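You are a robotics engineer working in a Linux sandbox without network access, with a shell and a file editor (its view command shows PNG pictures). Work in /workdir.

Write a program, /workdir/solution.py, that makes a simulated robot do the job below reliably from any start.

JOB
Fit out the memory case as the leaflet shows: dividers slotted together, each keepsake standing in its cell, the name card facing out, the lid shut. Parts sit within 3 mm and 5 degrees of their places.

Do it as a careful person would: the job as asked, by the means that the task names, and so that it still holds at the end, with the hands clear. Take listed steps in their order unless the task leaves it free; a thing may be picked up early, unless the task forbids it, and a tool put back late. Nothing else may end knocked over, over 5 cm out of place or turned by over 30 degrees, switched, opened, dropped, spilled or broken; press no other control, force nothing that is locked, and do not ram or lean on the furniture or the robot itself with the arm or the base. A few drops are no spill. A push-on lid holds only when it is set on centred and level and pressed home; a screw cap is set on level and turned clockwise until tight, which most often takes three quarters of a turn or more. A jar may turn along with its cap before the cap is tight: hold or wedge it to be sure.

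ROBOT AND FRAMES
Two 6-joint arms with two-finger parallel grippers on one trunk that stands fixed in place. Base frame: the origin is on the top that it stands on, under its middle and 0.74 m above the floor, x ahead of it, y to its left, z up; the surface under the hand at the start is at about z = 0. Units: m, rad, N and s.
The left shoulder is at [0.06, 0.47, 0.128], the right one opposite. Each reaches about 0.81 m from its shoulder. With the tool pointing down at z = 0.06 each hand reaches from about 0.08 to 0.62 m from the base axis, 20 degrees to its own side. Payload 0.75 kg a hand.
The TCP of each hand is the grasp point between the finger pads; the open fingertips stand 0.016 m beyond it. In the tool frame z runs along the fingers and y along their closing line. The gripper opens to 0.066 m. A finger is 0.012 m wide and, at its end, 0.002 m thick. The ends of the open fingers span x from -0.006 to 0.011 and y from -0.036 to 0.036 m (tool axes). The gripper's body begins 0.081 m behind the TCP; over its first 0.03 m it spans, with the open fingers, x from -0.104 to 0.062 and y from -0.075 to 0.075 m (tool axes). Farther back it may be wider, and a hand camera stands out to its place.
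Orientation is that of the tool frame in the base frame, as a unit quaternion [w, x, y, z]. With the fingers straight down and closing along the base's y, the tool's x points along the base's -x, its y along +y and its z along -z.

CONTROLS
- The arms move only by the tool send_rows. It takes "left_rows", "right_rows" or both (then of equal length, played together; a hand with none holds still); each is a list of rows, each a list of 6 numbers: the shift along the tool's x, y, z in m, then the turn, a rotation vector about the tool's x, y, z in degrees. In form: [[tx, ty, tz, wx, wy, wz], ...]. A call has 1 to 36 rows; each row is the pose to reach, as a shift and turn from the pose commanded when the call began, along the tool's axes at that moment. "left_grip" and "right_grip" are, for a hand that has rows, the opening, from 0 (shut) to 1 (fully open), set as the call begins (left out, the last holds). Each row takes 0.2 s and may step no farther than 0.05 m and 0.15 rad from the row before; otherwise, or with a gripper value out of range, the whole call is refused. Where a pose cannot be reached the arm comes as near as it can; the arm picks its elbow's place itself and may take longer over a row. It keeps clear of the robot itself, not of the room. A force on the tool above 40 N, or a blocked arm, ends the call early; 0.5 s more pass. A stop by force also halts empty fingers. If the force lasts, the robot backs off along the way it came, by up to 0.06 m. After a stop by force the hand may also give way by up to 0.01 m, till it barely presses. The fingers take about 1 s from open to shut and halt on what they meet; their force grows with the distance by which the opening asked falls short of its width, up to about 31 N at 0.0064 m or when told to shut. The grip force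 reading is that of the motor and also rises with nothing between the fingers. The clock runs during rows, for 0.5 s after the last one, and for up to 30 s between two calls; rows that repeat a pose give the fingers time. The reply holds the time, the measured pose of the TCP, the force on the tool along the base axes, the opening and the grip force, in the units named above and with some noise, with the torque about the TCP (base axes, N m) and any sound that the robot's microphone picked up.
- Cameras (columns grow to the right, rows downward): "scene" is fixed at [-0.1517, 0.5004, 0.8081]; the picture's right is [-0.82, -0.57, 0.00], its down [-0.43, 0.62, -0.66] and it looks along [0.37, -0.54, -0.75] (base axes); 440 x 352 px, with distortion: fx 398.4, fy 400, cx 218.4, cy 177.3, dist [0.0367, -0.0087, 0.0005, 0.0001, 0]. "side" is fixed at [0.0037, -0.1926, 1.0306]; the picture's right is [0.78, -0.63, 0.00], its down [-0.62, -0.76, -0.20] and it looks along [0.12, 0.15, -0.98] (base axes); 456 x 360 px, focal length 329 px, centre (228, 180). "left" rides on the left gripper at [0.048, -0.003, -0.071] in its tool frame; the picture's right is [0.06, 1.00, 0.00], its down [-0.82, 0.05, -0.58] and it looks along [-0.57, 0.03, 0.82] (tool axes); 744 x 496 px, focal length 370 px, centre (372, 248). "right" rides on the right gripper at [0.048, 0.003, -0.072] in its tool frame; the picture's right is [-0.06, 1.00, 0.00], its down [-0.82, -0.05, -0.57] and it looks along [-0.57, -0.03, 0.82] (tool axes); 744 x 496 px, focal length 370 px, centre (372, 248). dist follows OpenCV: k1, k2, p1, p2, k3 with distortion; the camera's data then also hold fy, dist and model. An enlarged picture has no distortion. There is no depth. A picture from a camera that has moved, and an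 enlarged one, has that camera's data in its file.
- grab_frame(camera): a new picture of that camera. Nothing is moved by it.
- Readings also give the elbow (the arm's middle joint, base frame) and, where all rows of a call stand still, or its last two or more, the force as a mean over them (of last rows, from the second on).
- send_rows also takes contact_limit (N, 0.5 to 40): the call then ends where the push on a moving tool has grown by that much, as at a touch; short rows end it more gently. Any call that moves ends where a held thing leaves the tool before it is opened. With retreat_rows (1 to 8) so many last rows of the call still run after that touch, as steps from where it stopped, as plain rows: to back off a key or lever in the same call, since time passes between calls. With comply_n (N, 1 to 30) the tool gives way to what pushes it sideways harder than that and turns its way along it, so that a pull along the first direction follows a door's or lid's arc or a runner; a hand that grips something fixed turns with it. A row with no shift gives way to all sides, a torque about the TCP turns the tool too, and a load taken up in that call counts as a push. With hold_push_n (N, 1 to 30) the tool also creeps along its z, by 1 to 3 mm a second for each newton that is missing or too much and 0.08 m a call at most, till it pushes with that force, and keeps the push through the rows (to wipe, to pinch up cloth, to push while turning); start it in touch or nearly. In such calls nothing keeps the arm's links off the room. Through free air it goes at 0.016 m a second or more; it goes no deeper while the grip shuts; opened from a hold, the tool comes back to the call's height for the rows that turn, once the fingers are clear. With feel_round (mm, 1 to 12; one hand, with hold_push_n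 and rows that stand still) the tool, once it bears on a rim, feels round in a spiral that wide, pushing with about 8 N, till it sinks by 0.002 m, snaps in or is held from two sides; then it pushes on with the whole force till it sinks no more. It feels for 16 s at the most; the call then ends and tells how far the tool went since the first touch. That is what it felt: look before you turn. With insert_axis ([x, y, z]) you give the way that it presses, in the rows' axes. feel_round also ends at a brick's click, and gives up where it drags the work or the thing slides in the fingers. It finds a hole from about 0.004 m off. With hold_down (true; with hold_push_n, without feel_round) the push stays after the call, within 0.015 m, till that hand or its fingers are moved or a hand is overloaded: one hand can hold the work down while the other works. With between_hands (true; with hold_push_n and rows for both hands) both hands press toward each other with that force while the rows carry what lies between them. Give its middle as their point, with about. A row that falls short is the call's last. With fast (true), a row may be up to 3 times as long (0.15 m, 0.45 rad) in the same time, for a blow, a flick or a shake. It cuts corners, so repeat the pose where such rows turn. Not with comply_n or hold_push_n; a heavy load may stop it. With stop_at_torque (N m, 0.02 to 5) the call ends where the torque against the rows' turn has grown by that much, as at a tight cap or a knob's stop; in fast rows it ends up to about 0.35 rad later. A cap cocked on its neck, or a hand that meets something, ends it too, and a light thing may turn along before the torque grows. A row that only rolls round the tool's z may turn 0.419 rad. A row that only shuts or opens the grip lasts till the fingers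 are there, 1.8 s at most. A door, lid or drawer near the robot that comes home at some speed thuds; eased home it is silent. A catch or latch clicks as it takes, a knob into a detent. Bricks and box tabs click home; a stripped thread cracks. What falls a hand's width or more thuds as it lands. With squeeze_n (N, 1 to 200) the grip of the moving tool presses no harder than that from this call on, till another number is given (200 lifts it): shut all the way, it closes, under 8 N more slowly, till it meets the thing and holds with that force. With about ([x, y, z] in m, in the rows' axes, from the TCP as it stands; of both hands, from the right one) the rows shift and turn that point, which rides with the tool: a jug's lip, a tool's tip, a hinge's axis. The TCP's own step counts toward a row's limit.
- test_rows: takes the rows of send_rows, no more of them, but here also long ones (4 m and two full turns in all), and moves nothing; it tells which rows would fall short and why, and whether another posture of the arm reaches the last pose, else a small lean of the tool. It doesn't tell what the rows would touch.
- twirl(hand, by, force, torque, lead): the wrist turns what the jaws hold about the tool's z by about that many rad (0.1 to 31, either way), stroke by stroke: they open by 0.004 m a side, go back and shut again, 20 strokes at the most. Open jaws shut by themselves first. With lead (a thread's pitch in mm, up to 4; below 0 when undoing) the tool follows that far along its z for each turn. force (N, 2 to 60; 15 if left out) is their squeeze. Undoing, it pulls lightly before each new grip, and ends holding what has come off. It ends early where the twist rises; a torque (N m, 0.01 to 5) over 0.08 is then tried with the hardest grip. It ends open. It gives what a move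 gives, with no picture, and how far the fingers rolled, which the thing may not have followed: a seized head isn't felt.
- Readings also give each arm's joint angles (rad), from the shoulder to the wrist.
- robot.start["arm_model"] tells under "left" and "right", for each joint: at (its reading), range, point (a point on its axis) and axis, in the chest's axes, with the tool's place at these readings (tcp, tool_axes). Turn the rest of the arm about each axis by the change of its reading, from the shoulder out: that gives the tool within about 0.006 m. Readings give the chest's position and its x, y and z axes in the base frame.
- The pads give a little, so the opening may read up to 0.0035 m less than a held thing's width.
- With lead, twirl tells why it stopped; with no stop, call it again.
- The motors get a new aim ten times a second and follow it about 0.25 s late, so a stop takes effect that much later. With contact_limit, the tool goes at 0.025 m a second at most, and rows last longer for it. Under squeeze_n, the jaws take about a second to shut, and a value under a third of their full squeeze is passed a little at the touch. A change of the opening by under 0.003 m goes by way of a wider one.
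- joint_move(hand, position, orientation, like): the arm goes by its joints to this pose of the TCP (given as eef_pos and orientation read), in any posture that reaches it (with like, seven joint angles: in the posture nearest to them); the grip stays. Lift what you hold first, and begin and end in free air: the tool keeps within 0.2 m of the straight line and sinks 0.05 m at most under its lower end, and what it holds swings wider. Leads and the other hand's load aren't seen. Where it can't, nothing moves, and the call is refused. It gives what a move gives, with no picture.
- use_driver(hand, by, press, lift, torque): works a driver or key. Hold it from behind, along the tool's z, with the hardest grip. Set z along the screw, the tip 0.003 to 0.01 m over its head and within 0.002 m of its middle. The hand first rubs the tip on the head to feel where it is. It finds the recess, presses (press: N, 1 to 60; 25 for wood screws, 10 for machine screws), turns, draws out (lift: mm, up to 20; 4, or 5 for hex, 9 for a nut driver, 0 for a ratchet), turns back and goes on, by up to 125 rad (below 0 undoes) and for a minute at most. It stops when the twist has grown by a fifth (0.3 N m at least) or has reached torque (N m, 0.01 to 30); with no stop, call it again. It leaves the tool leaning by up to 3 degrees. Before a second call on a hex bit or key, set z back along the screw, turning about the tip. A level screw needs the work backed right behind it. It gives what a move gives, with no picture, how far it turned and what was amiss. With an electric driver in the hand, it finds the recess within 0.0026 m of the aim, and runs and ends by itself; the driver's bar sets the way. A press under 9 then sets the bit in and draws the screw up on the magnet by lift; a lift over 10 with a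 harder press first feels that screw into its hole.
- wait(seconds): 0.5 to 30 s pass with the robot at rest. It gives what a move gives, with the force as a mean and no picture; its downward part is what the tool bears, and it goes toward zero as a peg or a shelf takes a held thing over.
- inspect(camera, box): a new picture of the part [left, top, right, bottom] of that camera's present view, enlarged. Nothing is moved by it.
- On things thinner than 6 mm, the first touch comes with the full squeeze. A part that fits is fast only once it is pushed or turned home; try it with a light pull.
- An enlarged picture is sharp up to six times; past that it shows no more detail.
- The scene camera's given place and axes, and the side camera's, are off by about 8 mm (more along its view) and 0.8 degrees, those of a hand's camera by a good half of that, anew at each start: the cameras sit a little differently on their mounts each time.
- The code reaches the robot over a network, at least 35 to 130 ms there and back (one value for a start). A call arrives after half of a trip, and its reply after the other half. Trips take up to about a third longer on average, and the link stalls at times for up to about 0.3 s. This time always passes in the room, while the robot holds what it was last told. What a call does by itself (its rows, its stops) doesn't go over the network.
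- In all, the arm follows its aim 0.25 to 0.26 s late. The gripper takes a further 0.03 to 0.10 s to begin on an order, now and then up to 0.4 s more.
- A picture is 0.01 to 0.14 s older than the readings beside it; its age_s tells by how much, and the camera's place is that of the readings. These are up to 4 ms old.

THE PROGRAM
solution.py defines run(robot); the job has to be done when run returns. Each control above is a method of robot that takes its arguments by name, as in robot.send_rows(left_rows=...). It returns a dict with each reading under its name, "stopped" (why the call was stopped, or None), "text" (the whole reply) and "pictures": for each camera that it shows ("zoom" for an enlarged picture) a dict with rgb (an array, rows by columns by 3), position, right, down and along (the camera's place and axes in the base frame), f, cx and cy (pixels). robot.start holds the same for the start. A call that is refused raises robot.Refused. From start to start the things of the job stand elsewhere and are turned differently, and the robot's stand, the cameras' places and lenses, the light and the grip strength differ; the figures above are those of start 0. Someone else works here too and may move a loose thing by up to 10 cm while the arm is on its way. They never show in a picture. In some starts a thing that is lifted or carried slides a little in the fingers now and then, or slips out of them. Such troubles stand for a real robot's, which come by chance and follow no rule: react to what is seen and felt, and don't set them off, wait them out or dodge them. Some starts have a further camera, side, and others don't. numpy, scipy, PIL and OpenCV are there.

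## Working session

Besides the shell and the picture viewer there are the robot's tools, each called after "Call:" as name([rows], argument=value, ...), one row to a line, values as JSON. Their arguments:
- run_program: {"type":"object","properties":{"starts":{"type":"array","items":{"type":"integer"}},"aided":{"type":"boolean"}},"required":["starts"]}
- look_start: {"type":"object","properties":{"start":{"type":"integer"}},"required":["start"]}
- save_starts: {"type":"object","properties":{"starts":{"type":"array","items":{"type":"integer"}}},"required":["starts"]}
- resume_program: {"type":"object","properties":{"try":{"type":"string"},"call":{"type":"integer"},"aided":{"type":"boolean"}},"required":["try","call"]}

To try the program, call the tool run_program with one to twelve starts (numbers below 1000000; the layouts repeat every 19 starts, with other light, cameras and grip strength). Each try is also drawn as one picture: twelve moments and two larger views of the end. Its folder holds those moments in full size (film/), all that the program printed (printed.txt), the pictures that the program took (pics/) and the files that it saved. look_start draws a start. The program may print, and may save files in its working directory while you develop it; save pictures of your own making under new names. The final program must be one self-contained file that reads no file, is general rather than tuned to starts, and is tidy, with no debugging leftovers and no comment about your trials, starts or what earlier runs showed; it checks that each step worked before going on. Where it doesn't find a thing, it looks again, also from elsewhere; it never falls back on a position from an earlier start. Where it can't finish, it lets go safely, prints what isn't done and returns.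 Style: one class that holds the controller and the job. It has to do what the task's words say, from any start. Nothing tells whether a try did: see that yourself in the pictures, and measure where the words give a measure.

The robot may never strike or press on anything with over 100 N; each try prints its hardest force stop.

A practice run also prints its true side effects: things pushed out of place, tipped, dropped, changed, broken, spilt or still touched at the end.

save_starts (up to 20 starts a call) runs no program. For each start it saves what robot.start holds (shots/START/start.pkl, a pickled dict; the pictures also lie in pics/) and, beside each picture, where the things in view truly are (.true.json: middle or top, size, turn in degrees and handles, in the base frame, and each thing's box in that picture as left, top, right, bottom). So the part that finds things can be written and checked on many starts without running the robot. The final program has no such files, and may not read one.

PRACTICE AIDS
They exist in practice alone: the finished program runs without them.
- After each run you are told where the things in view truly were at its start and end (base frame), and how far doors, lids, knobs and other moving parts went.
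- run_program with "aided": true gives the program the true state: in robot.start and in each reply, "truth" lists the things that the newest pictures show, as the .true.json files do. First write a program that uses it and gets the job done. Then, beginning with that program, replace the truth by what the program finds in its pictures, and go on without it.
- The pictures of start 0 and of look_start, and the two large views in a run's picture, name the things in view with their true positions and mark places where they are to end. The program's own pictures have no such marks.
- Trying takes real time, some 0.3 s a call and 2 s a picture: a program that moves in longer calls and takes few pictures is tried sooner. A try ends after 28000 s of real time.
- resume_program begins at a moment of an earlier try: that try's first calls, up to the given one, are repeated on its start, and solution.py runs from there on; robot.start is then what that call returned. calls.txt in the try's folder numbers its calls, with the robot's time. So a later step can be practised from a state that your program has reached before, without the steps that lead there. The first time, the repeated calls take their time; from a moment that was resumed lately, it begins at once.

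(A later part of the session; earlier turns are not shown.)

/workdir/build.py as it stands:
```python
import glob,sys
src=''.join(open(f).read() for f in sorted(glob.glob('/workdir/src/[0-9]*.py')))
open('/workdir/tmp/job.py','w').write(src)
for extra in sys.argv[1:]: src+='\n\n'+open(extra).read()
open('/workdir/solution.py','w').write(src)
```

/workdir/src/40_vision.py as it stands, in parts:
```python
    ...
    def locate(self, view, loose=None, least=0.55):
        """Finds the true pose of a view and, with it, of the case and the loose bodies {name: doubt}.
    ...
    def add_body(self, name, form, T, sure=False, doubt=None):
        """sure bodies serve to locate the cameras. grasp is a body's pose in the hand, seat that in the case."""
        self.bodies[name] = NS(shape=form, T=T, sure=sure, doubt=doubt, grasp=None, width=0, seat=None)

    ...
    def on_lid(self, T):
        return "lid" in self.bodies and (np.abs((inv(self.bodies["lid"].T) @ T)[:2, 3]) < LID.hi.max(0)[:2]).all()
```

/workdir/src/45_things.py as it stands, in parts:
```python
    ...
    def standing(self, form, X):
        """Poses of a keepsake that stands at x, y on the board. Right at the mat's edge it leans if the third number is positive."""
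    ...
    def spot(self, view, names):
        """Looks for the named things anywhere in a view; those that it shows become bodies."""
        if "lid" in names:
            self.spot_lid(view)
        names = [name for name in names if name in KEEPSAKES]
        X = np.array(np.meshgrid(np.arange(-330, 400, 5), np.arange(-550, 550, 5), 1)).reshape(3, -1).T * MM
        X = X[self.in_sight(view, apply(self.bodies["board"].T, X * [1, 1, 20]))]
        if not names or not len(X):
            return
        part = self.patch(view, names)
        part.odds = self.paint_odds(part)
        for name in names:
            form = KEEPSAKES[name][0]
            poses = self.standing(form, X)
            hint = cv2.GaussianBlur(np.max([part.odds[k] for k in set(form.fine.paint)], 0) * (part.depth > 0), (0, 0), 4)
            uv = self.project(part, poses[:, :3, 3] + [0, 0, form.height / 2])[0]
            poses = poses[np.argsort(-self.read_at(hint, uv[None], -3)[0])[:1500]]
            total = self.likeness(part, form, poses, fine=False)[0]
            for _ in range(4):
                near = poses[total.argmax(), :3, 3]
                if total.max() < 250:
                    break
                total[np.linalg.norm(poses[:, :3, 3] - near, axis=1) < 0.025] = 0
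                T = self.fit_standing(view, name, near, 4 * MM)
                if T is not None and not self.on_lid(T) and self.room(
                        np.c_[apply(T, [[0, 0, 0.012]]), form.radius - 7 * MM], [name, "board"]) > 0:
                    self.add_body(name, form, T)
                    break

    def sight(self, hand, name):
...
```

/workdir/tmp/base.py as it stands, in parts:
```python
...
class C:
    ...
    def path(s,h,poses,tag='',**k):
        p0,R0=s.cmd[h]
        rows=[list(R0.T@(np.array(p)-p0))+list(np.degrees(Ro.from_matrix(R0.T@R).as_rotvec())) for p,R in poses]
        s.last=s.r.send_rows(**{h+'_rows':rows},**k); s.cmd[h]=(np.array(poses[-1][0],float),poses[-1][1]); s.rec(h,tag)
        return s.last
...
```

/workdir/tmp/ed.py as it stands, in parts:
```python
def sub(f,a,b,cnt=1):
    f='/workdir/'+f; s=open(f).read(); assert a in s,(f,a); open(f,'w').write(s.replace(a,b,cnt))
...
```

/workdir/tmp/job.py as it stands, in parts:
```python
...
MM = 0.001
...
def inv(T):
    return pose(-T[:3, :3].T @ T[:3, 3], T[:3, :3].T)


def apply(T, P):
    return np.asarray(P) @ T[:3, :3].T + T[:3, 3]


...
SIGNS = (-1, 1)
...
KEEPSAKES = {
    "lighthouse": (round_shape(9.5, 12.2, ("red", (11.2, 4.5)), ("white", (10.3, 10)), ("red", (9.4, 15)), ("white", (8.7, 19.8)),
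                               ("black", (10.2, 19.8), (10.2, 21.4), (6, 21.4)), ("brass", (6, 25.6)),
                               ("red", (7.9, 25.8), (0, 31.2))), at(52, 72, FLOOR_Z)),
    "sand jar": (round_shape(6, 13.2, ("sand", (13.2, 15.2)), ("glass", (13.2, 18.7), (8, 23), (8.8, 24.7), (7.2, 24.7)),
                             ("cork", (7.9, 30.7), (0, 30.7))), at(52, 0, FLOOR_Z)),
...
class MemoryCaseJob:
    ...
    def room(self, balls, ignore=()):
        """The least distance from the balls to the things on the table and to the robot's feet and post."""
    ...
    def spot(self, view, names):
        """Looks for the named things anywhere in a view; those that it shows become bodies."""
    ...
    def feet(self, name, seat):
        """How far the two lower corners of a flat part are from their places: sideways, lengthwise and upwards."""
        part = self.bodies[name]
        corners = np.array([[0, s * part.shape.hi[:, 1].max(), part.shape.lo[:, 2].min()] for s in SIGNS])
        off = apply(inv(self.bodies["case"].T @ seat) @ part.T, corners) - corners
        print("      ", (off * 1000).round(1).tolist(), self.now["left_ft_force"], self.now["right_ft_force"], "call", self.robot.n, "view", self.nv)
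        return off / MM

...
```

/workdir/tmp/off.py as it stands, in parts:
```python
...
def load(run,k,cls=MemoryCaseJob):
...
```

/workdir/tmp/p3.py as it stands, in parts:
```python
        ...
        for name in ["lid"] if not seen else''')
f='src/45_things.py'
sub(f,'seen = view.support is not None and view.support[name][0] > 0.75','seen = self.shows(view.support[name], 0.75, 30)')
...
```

```bash
cd /workdir && cat src/60_keepsakes.py src/70_lid.py src/80_job.py src/90_tail.py; for f in dev aid e7 off dbg ed kin tp tr; do echo "#### $f"; cat tmp/$f.py; done
```

```text
    # ------------------------------------------------------------ keepsakes

    def in_case(self, T):
        return (np.abs((inv(self.bodies["case"].T) @ T)[:2, 3]) < [0.084, 0.114]).all()

    def best_hold(self, hand, name, place, pitch, taking):
        """The best way to have a keepsake in the fingers at a place: its cost and the tool's pose in the keepsake's frame."""
        form, options = self.bodies[name].shape, []
        least, rolls = (form.width + 3 * MM, [0, -2.5, 2.5, -5, 5]) if self.in_case(place) else (form.width + 9 * MM, [0])
        for yaw in range(0, 360, 15):
            askew = max(abs(np.sin(yaw * DEG)) - 0.26, 0) * self.in_case(place)
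            for roll in rolls if askew < 0.5 else []:
                hold = tool((0, 0, form.tip + 4 * MM), yaw, pitch, roll) @ at(-3.5, 0, -11)
                T = place @ hold
                if self.room(self.gripper_hull(T, least), [name]) < -0.5 * MM:
                    continue
                spare = min(self.room(self.gripper_hull(T @ at(0, 0, -7), least + 10 * MM), [name]), 8 * MM)
                wrist = abs((heading(T) / DEG - self.bearing(hand, T[:3, 3])) % 360 - 180)
                lean = np.arccos(np.clip(-T[2, 2], -1, 1)) / DEG
                options.append((wrist / 100 + lean / 20 + abs(roll) / 6 + 8 * askew - spare / (4 * MM), len(options), hold))
        for cost, _, hold in sorted(options):
            T = place @ hold
            for P in (T, T @ at(0, 0, -HOVER) if taking else raised(T, 0.03), raised(T, CARRY_HEIGHT - T[2, 3])):
                q = self.posture(hand, P)
                if q is None or self.room(self.hull(hand, P, q, least)[len(FINGER_HULL) * 2:]) < 8 * MM:
                    break
            else:
                return cost, hold
        return None

    def plan_carry(self, name, start, goal, pitches):
        """The hand and its two holds that take a keepsake from start to goal, or None."""
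        options = []
        for pitch in pitches:
            if options and min(options)[0] < abs(pitch) / 10 - 2.5:
                break
            for hand in HANDS:
                take = self.best_hold(hand, name, start, pitch, True)
                put = take and self.best_hold(hand, name, goal, pitch, False)
                if put:
                    options.append((take[0] + put[0], len(options), hand, take[1], put[1]))
        return min(options)[2:] if options else None

    def plan_keepsake(self, name):
        """The next leg of a keepsake's way: to its cell, or else to a free spot from which a hand can take it there."""
        body, cell = self.bodies[name], self.bodies["case"].T @ KEEPSAKES[name][1]
        plan = self.plan_carry(name, body.T, cell, CELL_PITCHES)
        if plan:
            return (*plan, cell)
        spots = [self.bodies["board"].T @ at(*spot) for spot in FREE_SPOTS]
        for spot in sorted(spots, key=lambda T: np.linalg.norm(T[:3, 3] - body.T[:3, 3])):
            if self.room(np.array([[*spot[:2, 3], 0.05, 0]]) + [[0, 0, z, 0] for z in (0, -0.012)], [name, "board"]) > 0.04:
                plan = self.plan_carry(name, body.T, spot, CELL_PITCHES + (35, -35, 45, -45))
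                if plan and self.plan_carry(name, spot, cell, CELL_PITCHES):
                    return (*plan, spot)
        raise Trouble(f"no hand can take the {name} to its cell")

    def come_over(self, name, plan):
        """Brings a hand over a loose thing, anew if the thing turns out to be elsewhere. Returns the plan for it."""
        for _ in range(6):
            self.find([name])
            hand, hold, *rest = plan(name)
            self.park(OTHER[hand])
            self.travel(hand, self.bodies[name].T @ hold @ at(0, 0, -HOVER), CARRY_HEIGHT)
            if self.sight(hand, name) < 6 * MM:
                self.move(hand, self.bodies[name].T @ hold @ at(0, 0, -30))
                self.settle(hand, self.bodies[name].T @ hold @ at(0, 0, -30), 2 * MM)
                if self.sight(hand, name) < 3 * MM:
                    return (hand, hold, *rest)
        raise Trouble(f"the {name} is never where it was seen")

    def opening_for(self, name, T, width):
        """How wide the fingers may open round a thing of that width, with the tool at T."""
        widths = width + np.array([13, 10, 8, 6, 4.5]) * MM
        return next((w for w in widths if self.room(self.gripper_hull(T, w), [name, "board"]) > 1.5 * MM), widths[-1])

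    def take_round(self, hand, name, hold, width, **options):
        """Takes a keepsake or the lid's knob, which is that wide, and lifts it off."""
        T, arm = self.bodies[name].T @ hold, self.arms[hand]
        self.set_grip(hand, self.opening_for(name, T, width))
        self.move(hand, T, speed=0.01)
        self.settle(hand, T, tries=3)
        off = delta(self.where(hand), T)
        found = self.take_hold(hand, name, apply(hold, [0, 0, 11 * MM]) * [0, 0, 1], **options)
        print("   grasp", round(found * 1000, 1), "of", round(width * 1000, 1), self.now[hand + "_grasp_force"], mm(off), "call", self.robot.n)
        if abs(found - width + MM) > 5 * MM:
            arm.held = None
            raise Trouble(f"the {name} is not between the fingers")
        self.move(hand, raised(self.where(hand), 0.012), speed=0.006, free=False)

    def put_keepsake(self, hand, name, goal, hold):
        """Stands the held keepsake at goal; the fingers open only once it bears on the floor."""
        body, T = self.bodies[name], goal @ hold
        self.travel(hand, raised(T, CARRY_HEIGHT - T[2, 3]), CARRY_HEIGHT, speed=0.028)
        before = self.bodies["case"].T
        view = self.look(hand)
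        print("   above", view.located, round(self.now[hand + "_opening"] * 1000, 1), "view", self.nv)
        if self.in_case(goal):
            goal = self.bodies["case"].T @ inv(before) @ goal
        T[:3, 3] += goal[:3, 3] - (T @ body.grasp)[:3, 3]
        self.move(hand, raised(T, 0.036), speed=0.01)
        self.settle(hand, raised(T, 0.036), 1.5 * MM, 3)
        for _ in range(3):
            self.move(hand, raised(T, 3 * MM), speed=0.007)
            self.settle(hand, raised(T, 3 * MM), 0.8 * MM, 3)
            self.move(hand, raised(T, -1.5 * MM), speed=0.003, free=False)
            print("   put", mm(delta(self.where(hand), T)), self.now[hand + "_ft_force"], "call", self.robot.n)
            if np.linalg.norm(delta(self.where(hand), T)[:2]) < 1.1 * MM:
                break
        self.release(hand, self.opening_for(name, self.where(hand), body.shape.width))
        body.T = goal

    def off_seat(self, name):
        """How far a thing is from its place in the case."""
        return np.linalg.norm((inv(self.bodies["case"].T @ SEATS[name]) @ self.bodies[name].T)[:3, 3])

    def stand_keepsake(self, name):
        """Carries a keepsake, again if need be, until it is seen standing in the middle of its cell."""
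        for allowed in (2, 2, 2.2, 2.4, 2.6):
            hand, take, put, goal = self.come_over(name, self.plan_keepsake)
            self.take_round(hand, name, take, self.bodies[name].shape.width, squeeze_n=15)
            self.put_keepsake(hand, name, goal, put)
            self.sight(hand, name)
            print("   off", round(self.off_seat(name) * 1000, 1))
            if self.off_seat(name) < allowed * MM:
                self.bodies[name].seat = inv(self.bodies["case"].T) @ self.bodies[name].T
                return
        raise Trouble(f"the {name} does not stand in the middle of its cell")

    # ------------------------------------------------------------ lid

    def plan_lid(self, name):
        """Which hand takes the lid's knob, how it holds it, and the lid's pose on the case."""
        lid, case, options = self.bodies[name], self.bodies["case"], []
        seat = min((SEATS[name] @ at(0, 0, 0, flip) for flip in (0, 180)), key=lambda T: np.linalg.norm(delta(case.T @ T, lid.T)[3:]))
        for pitch, hand, yaw in itertools.product((0, 8, 14, 20, 26), HANDS, range(0, 360, 15)):
            if options and min(options)[0] < pitch / 10:
                break
            hold = tool((0, 0, 20 * MM), yaw, pitch) @ at(-3.5, 0, -9)
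            places = [raised(T @ hold, up) for T in (lid.T, case.T @ seat) for up in (0.065, 0)]
            postures = [self.posture(hand, T) for T in places]
            if all(q is not None and self.room(self.hull(hand, T, q, FULL_OPEN), [name]) > 4 * MM for T, q in zip(places, postures)):
                options.append((pitch / 10 + max(abs(q[5]) for q in postures), len(options), hand, hold, seat))
        if not options:
            raise Trouble("no hand can take the lid to the case")
        return min(options)[2:]

    def measure_lid(self, hand, seat):
        """Finds the lid with the given hand's camera. Returns how far its corners are from their places, in mm."""
        lid = self.bodies["lid"]
        expected = lid.T
        for slack in (1, 3):
            if self.watch(hand, "lid", spread(1.5 * slack, [1.5 * slack, 1.5 * slack, 0.7 * slack], lid.T), 0.7):
                corners = np.array([[x * 0.084, y * 0.114, 0] for x in SIGNS for y in SIGNS])
                off = (apply(inv(self.bodies["case"].T @ seat) @ lid.T, corners) - corners) / MM
                print("      ", off.round(1).tolist(), self.now["left_ft_force"], self.now["right_ft_force"], "call", self.robot.n, "view", self.nv)
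                return off
            lid.T = expected
        raise Trouble("the lid is not seen over the case")

    def lower_lid(self, hand, seat):
        """Dips one corner of the lid's lip into the case, slides it against both walls there, and levels the lid."""
        lid = self.bodies["lid"]

        def place(height, shift=0, dip=0):
            return (self.bodies["case"].T @ seat @ at(x * shift, y * shift, height)
                    @ turn([-y * dip / 114, x * dip / 84, 0]) @ inv(lid.grasp))
        for x, y in [(1, 1), (-1, -1), (1, -1), (-1, 1)] * 2:
            off = self.measure_lid(OTHER[hand], seat)
            print("      change", mm(delta(inv(lid.grasp) @ inv(self.where(hand)) @ lid.T, np.eye(4))))
            lid.grasp = inv(self.where(hand)) @ lid.T
            if np.abs(off[:, 2]).max() < 1.8 and np.abs(off).max() < 2.6:
                return
            self.move(hand, place(18, -3, 3), speed=0.006)
            self.settle(hand, place(18, -3, 3), 1 * MM, 3)
            self.move(hand, place(3, -3, 3), speed=0.003, free=False)
            self.move(hand, place(1, 4, 3), place(-2, 3, 1), place(-4), speed=0.002, free=False)
        raise Trouble("the lid does not go in")

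    def shut_lid(self, name):
        hand, hold, seat = self.come_over(name, self.plan_lid)
        other, goal = OTHER[hand], self.bodies["case"].T @ seat
        self.take_round(hand, name, hold, 0.0224)
        hover = raised(goal @ hold, 0.022)
        avoid = [self.hull(hand, T, self.posture(hand, T), 0.03) for T in (hover, goal @ hold)]
        self.travel(hand, hover, hover[2, 3] + 0.004, speed=0.022)
        self.travel(other, self.vantage(other, apply(goal, LID.sole * [0.75, 0.75, 3]), avoid))
        self.lower_lid(hand, seat)
        self.release(hand, 0.04)
        if np.abs(self.measure_lid(other, seat)).max() > 2.8:
            raise Trouble("the lid does not sit in its place")

    # ------------------------------------------------------------ the job

    def let_go(self):
        """Sets down what the hands hold and lifts them clear."""
        for hand, arm in self.arms.items():
            T = self.where(hand)
            if arm.held:
                drop = next((dz for dz in np.arange(0, 0.3, MM) if self.room(self.load_hull(hand, raised(T, -dz)), [arm.held]) < 0), 0)
                self.move(hand, raised(T, -drop - 2 * MM), speed=0.008, free=False)
            if arm.held or T[2, 3] < 0.075:
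                self.release(hand, self.now[hand + "_opening"] + 8 * MM)
            elif arm.grip < 1:
                self.set_grip(hand, FULL_OPEN, squeeze_n=200)

    def do_step(self, name):
        """Does one step of the leaflet; after a mishap it clears the hands and begins that step anew."""
        step = self.fit_part if name in PARTS else self.stand_keepsake if name in KEEPSAKES else self.shut_lid
        for tries_left in range(3, -1, -1):
            try:
                return step(name)
            except Trouble as trouble:
                if not tries_left:
                    raise
                print(f"Trying again: {trouble}.")
                self.let_go()

    def run(self):
        to_do = list(STEPS)
        try:
            self.survey_board()
            self.explore(["lid", *KEEPSAKES])
            while to_do:
                self.do_step(to_do[0])
                to_do.pop(0)
        except (Trouble, self.robot.Refused) as trouble:
            print(f"Stopped: {trouble}. Not done: {', '.join(to_do)}.")
        try:
            self.let_go()
            for hand in HANDS:
                self.park(hand)
        except (Trouble, self.robot.Refused) as trouble:
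            print(f"The hands are not parked: {trouble}.")


def run(robot):
    MemoryCaseJob(robot).run()
#### dev
import pickle, os, time, traceback
np.set_printoptions(precision=2, suppress=True, linewidth=200)
def mm(d): d = np.asarray(d); return np.r_[d[:3] * 1000, d[3:] / DEG].round(2)
def draw(v, label=''):
    im = np.clip(v.rgb[..., ::-1], 0, 255).astype(np.uint8).copy()
    cs, _ = cv2.findContours(v.hidden, cv2.RETR_LIST, cv2.CHAIN_APPROX_NONE); cv2.drawContours(im, cs, -1, (255, 0, 255), 1)
    S = getattr(v, 'samples', None)
    if S is not None:
        for p, t, ok in zip(S.uv, S.tangent, S.found):
            cv2.line(im, tuple((((p - t) + .5) * 16 - 8).astype(int)), tuple((((p + t) + .5) * 16 - 8).astype(int)), (0, 255, 0) if ok else (0, 0, 255), 1, cv2.LINE_AA, 4)
    for P, c in getattr(v, 'marks', []):
        cv2.polylines(im, [(np.asarray(P) * 16).astype(np.int32)], True, c, 1, cv2.LINE_AA, 4)
    im = np.ascontiguousarray(im[::-1, ::-1]) if v.camera in HANDS else im
    cv2.putText(im, label, (4, 14), 0, .5, (0, 255, 255), 1)
    return im
class Counter:
    def __init__(s, robot): s.r = robot; s.start = robot.start; s.truth = {t["name"]: t for t in robot.start.get("truth", [])}; s.fresh = set(); s.n = 0; s.Refused = robot.Refused; s.log = []
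    def __getattr__(s, k):
        def f(**a):
            s.n += 1; r = getattr(s.r, k)(**a)
            if k == 'send_rows' and (r['stopped'] or 'out of reach' in r['text']):
                print(f'   [call {s.n} ended early: {r["stopped"]}', *[l for l in r['text'].split('\n') if 'reach' in l], ']')
            snd = [l for l in r['text'].split('\n') if 'sound' in l.lower() or 'heard' in l.lower()]
            if snd: print(f'   [call {s.n}]', snd)
            if r.get('pictures') and 'truth' in r: s.truth.update({t['name']: t for t in r['truth']}); s.fresh = {t['name'] for t in r['truth']}
            s.log.append((s.n, k, a, {x: y for x, y in r.items() if x != 'pictures'}))
            return r
        return f
class Dev(MemoryCaseJob):
    nv = 0; last = None
    def __init__(s, robot):
        super().__init__(Counter(robot)); s.t0 = time.time(); s.fixlog = []
    def flush(s):
        v = s.last
        if v is None: return
        cv2.imwrite(f'v{v.number:03d}.jpg', draw(v, f'{v.number} {v.camera} call {v.call} {getattr(s, "stage", "")}'), [1, 92])
        s.last = None
    def hand_view(s, hand, picture):
        s.flush(); v = super().hand_view(hand, picture); s.nv += 1; v.number = s.nv; v.call = s.robot.n; s.last = v
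        d = dict(vars(v)); d['rgb'] = cv2.imencode('.png', v.rgb.astype(np.uint8))[1]; d['hidden'] = cv2.imencode('.png', v.hidden)[1]; d['fingers'] = cv2.imencode('.png', v.fingers)[1]
        pickle.dump((d, s.state()), open(f'v{v.number:03d}.pkl', 'wb'))
        return v
    def learn(s, hand, q, error, cov):
        s.fixlog.append((hand, q, error, cov, s.misreading(hand, q, True), s.arms[hand].aim, s.nv, s.arms[hand].held)); super().learn(hand, q, error, cov)
    def state(s):
        d = {k: v for k, v in vars(s).items() if k not in ('robot', 'last', 'fixlog', 'bodies', 'arms', 'now', 't0')}
        d['truth'] = dict(s.robot.truth); d['fresh'] = s.robot.fresh
        d['now'] = {k: v for k, v in s.now.items() if k != 'pictures'}
        d['bodies'] = {n: {k: v for k, v in vars(b).items() if k != 'shape'} for n, b in s.bodies.items()}
        d['arms'] = {h: {k: v for k, v in vars(a).items() if k != 'gain'} for h, a in s.arms.items()}
        return d
    def finish(s):
        s.flush(); pickle.dump((s.fixlog, s.robot.log), open('log.pkl', 'wb'))
        print('calls', s.robot.n, 'views', s.nv, 'robot time', s.now['time'], 'real', round(time.time() - s.t0))
def run(robot):
    pickle.dump(robot.start, open('start.pkl', 'wb'))
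    j = Dev(robot)
    try: main(j)
    except Exception: print(traceback.format_exc())
    j.finish()
#### aid
def true_pose(t,o,board):
    "pose of a keepsake's base in my world from truth t; o = true board origin"
    p=np.array(t['centre'])-o; h=t['size'][2]
    if t['tilt']:
        out=np.array([MAT_X[0]*MM-p[0],p[0]-MAT_X[1]*MM,MAT_Y[0]*MM-p[1],p[1]-MAT_Y[1]*MM]); d=np.array([[-1,0,0],[1,0,0],[0,-1,0],[0,1,0]])[out.argmax()]
        R=rot(np.cross([0,0,1],d)*t['tilt']*DEG); return board@pose(p-R[:,2]*h/2,R)
    z=min((0,MAT_Z*MM,FLOOR_Z*MM),key=lambda z:abs(z-p[2]+h/2))
    return board@pose([p[0],p[1],z])
KN={'lighthouse':'model lighthouse','sand jar':'little sand jar','shell':'sea urchin shell','compass':'pocket compass','pebble':'beach pebble','buoy':'model buoy','reel':'kite string reel','larch cone':'larch cone','film tub':'green-topped film tub'}
def origin(j):
    L=[t for t in j.robot.start['truth'] if t['name']=='long divider']
    if not L: return np.array([.265,-.015,0])
    return np.array([min(t['centre'][0] for t in L)+.080,L[0]['centre'][1]-.260,0])
def tpose(j,n): return true_pose(j.robot.truth[KN[n]],origin(j),j.bodies['board'].T)
#### e7
def terr(j,n):
    "true minus believed position (mm), from the aided truth"
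    if n not in j.bodies: return None
    try:
        if n in KN:
            if KN[n] not in j.robot.fresh: return 'unseen'
            return mm(delta(tpose(j,n),j.bodies[n].T))[:3].round(1).tolist(),'tilt',j.robot.truth[KN[n]]['tilt']
        if n=='lid':
            t=j.robot.truth['glazed lid']; p=apply(j.bodies['board'].T,np.array(t['centre'])-origin(j))
            return ((p-apply(j.bodies[n].T,[0,0,.01525]))*1000).round(1).tolist(),'tilt',t['tilt']
    except KeyError: return ''
def _sight(j,hand,name):
    j.fit_note=None; d=MemoryCaseJob.sight(j,hand,name)
    f=j.fit_note
    print(f'   sight v{j.nv} moved {d*1000:.1f}',f and np.round(f[1:],2).tolist(),terr(j,name),'' if getattr(j.last,'located',1) else 'UNLOCATED'); return d
def _spot(j,view,names):
    names=list(names); MemoryCaseJob.spot(j,view,names)
    print(f'   spot v{j.nv} {view.camera}','' if getattr(view,'located',1) else 'UNLOCATED',[(n,terr(j,n)) for n in names if n in j.bodies])
def _step(j,name):
    j.stage=name; print(name,'call',j.robot.n,'t',j.now['time']); return MemoryCaseJob.do_step(j,name)
Dev.sight=_sight; Dev.spot=_spot; Dev.do_step=_step
def main(j): j.run()
#### off
# offline: rebuild a job from a saved view
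import sys; sys.path.insert(0,'/workdir/tmp')
from dbg import *
class Fake:
    def __init__(s,start): s.start=start
def forms(n):
    if n=='board': return board_shape()
    if n=='case': return case_shape()
    if n in PARTS: return PARTS[n][0]
    if n=='lid': return LID
    if n in FIXTURES: return FIXTURES[n][0]
    if n in KEEPSAKES: return KEEPSAKES[n][0]
    return None
def load(run,k,cls=MemoryCaseJob):
    j=cls(Fake(pickle.load(open(f'/workdir/runs/{run}/start.pkl','rb'))))
    d,st=pickle.load(open(f'/workdir/runs/{run}/v{k:03d}.pkl','rb'))
    v=NS(**d); v.rgb=cv2.imdecode(d['rgb'],1).astype(np.float32); v.hidden=cv2.imdecode(d['hidden'],0)
    if 'fingers' in d: v.fingers=cv2.imdecode(d['fingers'],0)
    j.now=st['now']; j.st=st
    for n,b in st['bodies'].items(): j.bodies[n]=NS(**{'seat':None,'width':0,**b}); j.bodies[n].shape=forms(n)
    for h,a in st['arms'].items():
        vars(j.arms[h]).update(a); arm=j.arms[h]
        if arm.fixes: arm.gain=np.linalg.inv(j.kinship(arm.fixes,arm.fixes)+block_diag(*[f.covariance for f in arm.fixes]))
    return j,v
#### dbg
import sys; sys.path.insert(0,'/workdir/tmp')
from job import *
import pickle,json,glob,time
np.set_printoptions(precision=3,suppress=True,linewidth=200)
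def draw(v,S=None,z=1,gain=1.0):
    im=np.clip(v.rgb[...,::-1]*gain,0,255).astype(np.uint8)
    cs,_=cv2.findContours(v.hidden,cv2.RETR_LIST,cv2.CHAIN_APPROX_NONE); im=im.copy(); cv2.drawContours(im,cs,-1,(255,0,255),1)
    im=cv2.resize(im,None,fx=z,fy=z,interpolation=cv2.INTER_CUBIC)
    S=getattr(v,'samples',None) if S is None else S
    if S is not None:
        for p,t,ok in zip(S.uv,S.tangent,S.found):
            cv2.line(im,tuple((((p-t*1.2)+.5)*z*16-8).astype(int)),tuple((((p+t*1.2)+.5)*z*16-8).astype(int)),(0,255,0) if ok else (0,0,255),1,cv2.LINE_AA,4)
    return np.ascontiguousarray(im[::-1,::-1]) if v.camera in HANDS else im
def sheet(ims,out,cols=3,scale=1.0):
    ims=[cv2.resize(i,None,fx=scale,fy=scale,interpolation=cv2.INTER_AREA) for i in ims]
    H=max(i.shape[0] for i in ims); W=max(i.shape[1] for i in ims); M=np.zeros((H*((len(ims)+cols-1)//cols),W*cols,3),np.uint8)
    for k,i in enumerate(ims): M[k//cols*H:k//cols*H+i.shape[0],k%cols*W:k%cols*W+i.shape[1]]=i
    cv2.imwrite(out,M)
def truth(s):
    T={}
    for f in sorted(glob.glob(f'/workdir/shots/{s}/pics/*.true.json')):
        for t in json.load(open(f))['things']: T[(t['name'],tuple(t['centre']))]=t
    return list(T.values())
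def mm(d): d=np.asarray(d); return np.r_[d[:3]*1000,d[3:]/DEG].round(2)
#### ed
def sub(f,a,b,cnt=1):
    f='/workdir/'+f; s=open(f).read(); assert a in s,(f,a); open(f,'w').write(s.replace(a,b,cnt))
def cut(f,a,b,new):
    "replace from a up to (not including) b; b None = end"
    f='/workdir/'+f; s=open(f).read(); i=s.index(a); k=len(s) if b is None else s.index(b,i+1); open(f,'w').write(s[:i]+new+s[k:])
#### kin
# kinematic dry run of the whole job: no vision, perfect arms. usage: kin.py jiggle_prob seeds...
import sys; sys.path.insert(0,'/workdir/tmp')
from off import *; from lay import layout,KN
import job as J, collections, traceback, builtins
exec(open('/workdir/tmp/tp.py').read()); J.mm=mm
class Robot:
    class Refused(Exception): pass
    n=0
    def __init__(s,start): s.start=start; s.state={k:v for k,v in start.items() if k!='pictures'}; s.state.update(stopped=None,text=''); s.cmd={}; s.rows=0
    def send_rows(s,**a):
        j=s.job; s.n+=1; s.state=dict(s.state,text='')
        for h in HANDS:
            if h+'_rows' not in a: continue
            arm=j.arms[h]; q=s.q[h]; base=s.cmd.get(h,arm.tcp); prev=np.eye(4)
            for r in a[h+'_rows']:
                P=pose(r[:3],rot(np.array(r[3:])*DEG)); d=delta(P,prev); prev=P; s.rows+=1
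                assert np.linalg.norm(d[:3])<=.05 and np.linalg.norm(d[3:])<=.15,d
                q2=j.inverse(h,base@P,q)
                if q2 is None or (q2<arm.range[:,0]-.05).any() or (q2>arm.range[:,1]+.08).any():
                    s.state['text']='out of reach'; s.notes.append(f'OUT {j.stage} {h}'); s.cmd[h]=j.forward(h,q)[0]; break
                q=q2; s.cmd[h]=base@P
            s.q[h]=q; T=j.forward(h,q-np.array([0,-7,2,0,0,0])*1e-3)[0]; x,y,z,w=Rotation.from_matrix(T[:3,:3]).as_quat()
            ja=np.zeros(7); ja[arm.joints]=q
            s.state.update({h+'_eef_pos':T[:3,3].tolist(),h+'_orientation':[w,x,y,z],h+'_joint angles':ja.tolist()})
            if h+'_grip' in a: s.state[h+'_opening']=max(a[h+'_grip']*.066,j.gripped(h) if a[h+'_grip']==0 else 0)
        return s.state
    def grab_frame(s,camera,**k):
        j=s.job; T=j.reading(camera)[0]@j.arms[camera].given_mount
        return {'pictures':{c:dict(s.start['pictures'][camera],position=T[:3,3],right=T[:3,0],down=T[:3,1],along=T[:3,2]) for c in (camera,'zoom')}}
    inspect=grab_frame
class Dry(MemoryCaseJob):
    nv=0; stage='survey'
    def __init__(s,start,seed,jig):
        r=Robot(pickle.load(open(f'/workdir/shots/{start%38}/start.pkl','rb'))); super().__init__(r); r.job=s; r.q={h:s.arms[h].zero for h in HANDS}; r.notes=[]
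        s.rng=np.random.default_rng(seed); o,d=layout(start%19); s.B=pose(o); s.jig=jig; s.travels=0
        t=d['glazed lid']; s.true={'lid':pose([*t['centre'][:2],.006],rot([0,0,(t['yaw']+90)*DEG]))}
        for n,k in KN.items(): s.true[k]=true_pose(d[n],o,s.B)
        for h in HANDS:
            s.arms[h].stick=s.arms[h].stick*0+.0005
            Q=[np.array([a,b,c,0,1.6,0]) for a,b,c in ((.9,.3,1.3),(.9,.9,.6),(.2,-.3,2),(1.4,.8,.8))]
            K=s.kinship(*[[s.station(h,q) for q in Q]]*2); e=s.rng.multivariate_normal(np.zeros(len(K)),K*.35,method='eigh').reshape(-1,6)
            for q,x in zip(Q,e): s.learn(h,q,x,spread(.2,.05))
    def gripped(s,h):
        n=s.stage; return .0224 if n=='lid' else .002 if n=='name card' else .004 if n in PARTS else KEEPSAKES[n][0].width
    def calibrate(s,*a): return True
    def robot_pixels(s,v): return np.zeros_like(v.hidden)
    def find_board(s,v): return s.B
    def white_balance(s,v): pass
    def locate(s,view,loose=None,least=0): view.support={n:(100,100) for n in s.bodies}; return True
    def measure_lid(s,h,seat):
        o=super().measure_lid(h,seat); return o*0 if o[:,2].max()<0 else o
    def match(s,view,doubts,names): return None,collections.defaultdict(lambda:(100,100))
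    def spot(s,view,names):
        for n in names:
            P=s.true[n][:3,3][None]+[0,0,.02]; eye=view.T[:3,3]
            if s.in_sight(view,P)[0] and s.cast(eye,P-eye,[n])[0][0]>.96: s.add_body(n,forms(n),s.true[n])
    def fit_standing(s,view,name,near,width,least=0):
        T=s.true[name]
        return T if np.linalg.norm(T[:3,3]-near)<.01 else None
    def release(s,hand,width):
        n=s.arms[hand].held; super().release(hand,width)
        if n in KEEPSAKES:
            s.true[n]=s.standing(forms(n),np.r_[apply(inv(s.B),s.bodies[n].T[:3,3])[:2],0][None])[0]; s.robot.notes+=[] if s.in_case(s.true[n]) else ['relay '+n[:4]]
    def travel(s,hand,goal,*a,**k):
        s.travels+=1; super().travel(hand,goal,*a,**k)
    def do_step(s,name):
        s.stage=name
        if name in KEEPSAKES and s.rng.random()<s.jig:
            for _ in range(50):
                a=s.rng.uniform(0,7); p=apply(inv(s.B),s.true[name][:3,3])[:2]+s.rng.uniform(.03,.1)*np.array([np.cos(a),np.sin(a)])
                T=s.standing(forms(name),np.r_[p,0][None])[0]
                if not s.in_case(T) and not s.on_lid(T) and s.room(np.c_[apply(T,[[0,0,.015]]),.03],[name,'board'])>0: s.true[name]=T; s.robot.notes.append(f'moved {name[:4]} {(p*1000).round()}'); break
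        super().do_step(name)
def go(start,seed,jig,verbose=False):
    j=Dry(start,seed,jig); t0=time.time()
    J.print=lambda *a,**k: (verbose and builtins.print(*a)) or (j.robot.notes.append(f'[{j.stage}] '+a[0]) if isinstance(a[0],str) and not a[0].startswith(' ') else None)
    try: j.run()
    except Exception: j.robot.notes.append(traceback.format_exc())
    print(start,seed,'calls',j.robot.n,'rows',j.robot.rows,'travels',j.travels,f'{time.time()-t0:.0f}s',' | '.join(j.robot.notes),flush=True); return j
if __name__=='__main__':
    for a in sys.argv[2:]: go(int(a)%38,int(a),float(sys.argv[1]))
#### tp
def true_pose(t,o,board):
    "pose of a keepsake's base in my world from truth t; o = true board origin"
    p=np.array(t['centre'])-o; h=t['size'][2]
    if t['tilt']:
        out=np.array([MAT_X[0]*MM-p[0],p[0]-MAT_X[1]*MM,MAT_Y[0]*MM-p[1],p[1]-MAT_Y[1]*MM]); d=np.array([[-1,0,0],[1,0,0],[0,-1,0],[0,1,0]])[out.argmax()]
        R=rot(np.cross([0,0,1],d)*t['tilt']*DEG); return board@pose(p-R[:,2]*h/2,R)
    z=min((0,MAT_Z*MM,FLOOR_Z*MM),key=lambda z:abs(z-p[2]+h/2))
    return board@pose([p[0],p[1],z])
#### tr
import pickle,sys
sys.path.insert(0,'/workdir/tmp')
from off import *
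run,key,a0,a1=sys.argv[1],sys.argv[2],int(sys.argv[3]),int(sys.argv[4])
f,log=pickle.load(open(f'/workdir/runs/{run}/log.pkl','rb'))
for n,k,a,r in log:
    if a0<=n<=a1:
        h='left' if 'left_rows' in a else 'right'
        t=[t for t in r.get('truth',[]) if key in t['name']]
        print(n,k[:4],h[0],len(a.get(h+'_rows',[])),r.get('time'),r.get(h+'_eef_pos'),r.get(h+'_opening'),r.get(h+'_ft_force'),[(x['centre'],x['tilt'],x['yaw']) for x in t],r.get('stopped') or '')
```

```bash
cd /workdir && export OMP_NUM_THREADS=1 OPENBLAS_NUM_THREADS=1 && python3 - <<'E'
import sys; sys.path.insert(0,'tmp')
from ed import *
sub('src/45_things.py',"np.arange(-550, 550, 5), 1)).reshape(3, -1).T * MM","np.arange(-550, 550, 5), SIGNS)).reshape(3, -1).T * MM")
sub('src/45_things.py',"            poses = self.standing(form, X)\n","            poses = np.unique(self.standing(form, X), axis=0)\n")
sub('src/45_things.py',"""                if T is not None and not self.on_lid(T) and self.room(
                        np.c_[apply(T, [[0, 0, 0.012]]), form.radius - 7 * MM], [name, "board"]) > 0:
                    self.add_body(name, form, T)
                    break
""","""                if T is not None and self.plausible(view, name, T):
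                    self.add_body(name, form, T)
                    break

    def plausible(self, view, name, T):
        \"\"\"Whether a keepsake can be at T: not inside something else, and not behind the robot's post or feet.\"\"\"
        form = KEEPSAKES[name][0]
        middle = apply(T, [0, 0, form.height / 2])
        return (not self.on_lid(T) and self.room(np.array([[*middle, form.radius - 7 * MM]]), [name, "board"]) > 0
                and self.room(np.c_[np.linspace(middle, view.T[:3, 3], 40), np.zeros(40)], self.bodies) > 0)
""")
E
python3 build.py tmp/dev.py tmp/aid.py tmp/e7.py; grep -n "spot v" runs/018_start14/printed.txt | head -40; grep -n "spot v" runs/018_start13/printed.txt | head;  grep -n "spot v" runs/018_start17/printed.txt | head
```

```text
1:   spot v3 left  [('lid', ([-0.1, 0.0, 0.1], 'tilt', 0)), ('shell', ([-0.4, -0.1, 0.0], 'tilt', 0)), ('pebble', ([-1.8, -0.0, 0.0], 'tilt', 0)), ('film tub', ([-0.0, 0.4, 0.0], 'tilt', 0))]
2:   spot v4 right  [('compass', ([-0.4, 0.5, 0.0], 'tilt', 0)), ('reel', ([0.1, 0.2, 0.0], 'tilt', 0))]
3:   spot v7 right  [('larch cone', ([0.1, 0.2, 0.0], 'tilt', 0))]
4:   spot v8 right  []
5:   spot v9 right  []
6:   spot v10 left  []
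7:   spot v11 left  []
8:   spot v12 left  [('lighthouse', ([-0.5, 0.0, 0.2], 'tilt', 20))]
9:   spot v13 left  []
10:   spot v14 right  [('buoy', ([-0.1, -0.3, 0.0], 'tilt', 0))]
11:   spot v15 right  []
12:   spot v16 right  []
13:   spot v17 right  []
14:   spot v18 left  []
15:   spot v19 left  []
16:   spot v20 left  []
17:   spot v21 left  []
18:   spot v22 right  []
19:   spot v23 right  []
20:   spot v24 right  []
21:   spot v25 left  []
22:   spot v26 left  []
1:   spot v3 left  [('lid', ([0.1, -0.0, -0.3], 'tilt', 0)), ('sand jar', ([-1.1, 1.1, 0.0], 'tilt', 0)), ('shell', ([-0.3, 0.3, 0.0], 'tilt', 0)), ('film tub', ([0.4, 0.3, 0.0], 'tilt', 0))]
2:   spot v4 right  []
3:   spot v7 right  [('buoy', ([0.1, -0.2, 0.0], 'tilt', 0)), ('larch cone', ([-0.7, 1.8, 1.1], 'tilt', 36))]
4:   spot v8 right  [('pebble', ([425.9, -358.0, 6.0], 'tilt', 0))]
5:   spot v9 right  [('lighthouse', ([-0.4, 0.1, 0.0], 'tilt', 0))]
6:   spot v10 left  []
7:   spot v11 left  []
8:   spot v12 left  [('compass', ([-0.0, 0.8, 0.0], 'tilt', 0))]
9:   spot v13 right  [('reel', ([-0.6, 0.1, 0.0], 'tilt', 0))]
1:   spot v3 left  [('lighthouse', ([-0.1, 0.1, 0.0], 'tilt', 0)), ('shell', ([-0.5, -0.4, 0.0], 'tilt', 0)), ('reel', ([-0.9, 0.8, 0.0], 'tilt', 0)), ('larch cone', ([-0.5, 0.3, 0.0], 'tilt', 0))]
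2:   spot v4 right  [('compass', ([-0.2, 0.5, 0.0], 'tilt', 0)), ('buoy', ([0.9, -3.4, -0.3], 'tilt', 13))]
3:   spot v7 left  [('lid', ([-0.8, 0.1, 1.2], 'tilt', 2)), ('film tub', ([0.2, 0.5, 0.0], 'tilt', 0))]
4:   spot v8 left  [('sand jar', ([0.1, 0.6, 0.0], 'tilt', 0)), ('pebble', ([468.3, -208.4, 6.0], 'tilt', 0))]
```

```bash
cd /workdir && export OMP_NUM_THREADS=1 OPENBLAS_NUM_THREADS=1 && cat > tmp/t26.py <<'E'
import sys; sys.path.insert(0,'/workdir/tmp')
from off import *
for run,ks,n in (('018_start14',[3,4]+list(range(7,27)),'sand jar'),('018_start13',[8],'pebble'),('018_start17',[8],'pebble')):
    for k in ks:
        j,v=load(run,k); j.bodies.pop(n,None); j.locate(v); t=time.time(); j.spot(v,[n])
        print(run,k,n in j.bodies and (apply(inv(j.bodies['board'].T),j.bodies[n].T[:3,3])*1000).round(1),round(time.time()-t,1))
E
python3 tmp/t26.py
```

```text
Traceback (most recent call last):
  File "/workdir/tmp/t26.py", line 5, in <module>
    j,v=load(run,k); j.bodies.pop(n,None); j.locate(v); t=time.time(); j.spot(v,[n])
                                                                       ~~~~~~^^^^^^^
  File "/workdir/tmp/job.py", line 1097, in spot
    X = X[self.in_sight(view, apply(self.bodies["board"].T, X * [1, 1, 20]))]
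          ~~~~~~~~~~~~~^^^^^^^^^^^^^^^^^^^^^^^^^^^^^^^^^^^^^^^^^^^^^^^^^^^^^
  File "/workdir/tmp/job.py", line 1148, in in_sight
    return (self.read_at(clear, uv[None], 1)[0] == 0) & (depth > 0.02) & near
            ~~~~~~~~~~~~^^^^^^^^^^^^^^^^^^^^
  File "/workdir/tmp/job.py", line 651, in read_at
    return cv2.remap(image, uv.astype(np.float32), None, cv2.INTER_LINEAR, borderValue=(outside,) * 3)
           ~~~~~~~~~^^^^^^^^^^^^^^^^^^^^^^^^^^^^^^^^^^^^^^^^^^^^^^^^^^^^^^^^^^^^^^^^^^^^^^^^^^^^^^^^^^
cv2.error: OpenCV(4.12.0) /io/opencv/modules/imgproc/src/imgwarp.cpp:1713: error: (-215:Assertion failed) dst.cols < SHRT_MAX && dst.rows < SHRT_MAX && src.cols < SHRT_MAX && src.rows < SHRT_MAX in function 'remap'
```

```bash
cd /workdir && export OMP_NUM_THREADS=1 OPENBLAS_NUM_THREADS=1 && python3 - <<'E'
import sys; sys.path.insert(0,'tmp')
from ed import *
sub('src/45_things.py',"np.arange(-550, 550, 5), SIGNS)).reshape(3, -1).T * MM","np.arange(-550, 550, 5), 1)).reshape(3, -1).T * MM")
sub('src/45_things.py',"np.unique(self.standing(form, X), axis=0)","np.unique(self.standing(form, np.vstack([X, X * [1, 1, -1]])), axis=0)")
E
python3 build.py tmp/dev.py tmp/aid.py tmp/e7.py; python3 tmp/t26.py
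```

```text
018_start14 3 False 2.1
018_start14 4 [-112.9 -145.1    6. ] 1.2
018_start14 7 False 1.1
018_start14 8 False 0.9
018_start14 9 [-113.2 -144.9    6. ] 1.0
018_start14 10 False 0.7
018_start14 11 False 1.1
018_start14 12 [-112.9 -145.4    6. ] 0.9
018_start14 13 False 0.8
018_start14 14 False 0.8
018_start14 15 [-112.5 -145.1    6. ] 1.2
018_start14 16 False 0.9
018_start14 17 False 1.0
018_start14 18 False 0.8
018_start14 19 False 0.8
018_start14 20 False 1.0
018_start14 21 [-112.9 -145.5    6. ] 1.0
018_start14 22 [-112.5 -145.3    6. ] 1.2
018_start14 23 False 0.7
018_start14 24 [-112.7 -145.     6. ] 1.0
018_start14 25 False 0.9
018_start14 26 False 0.7
018_start13 8 False 1.3
018_start17 8 False 1.5
```

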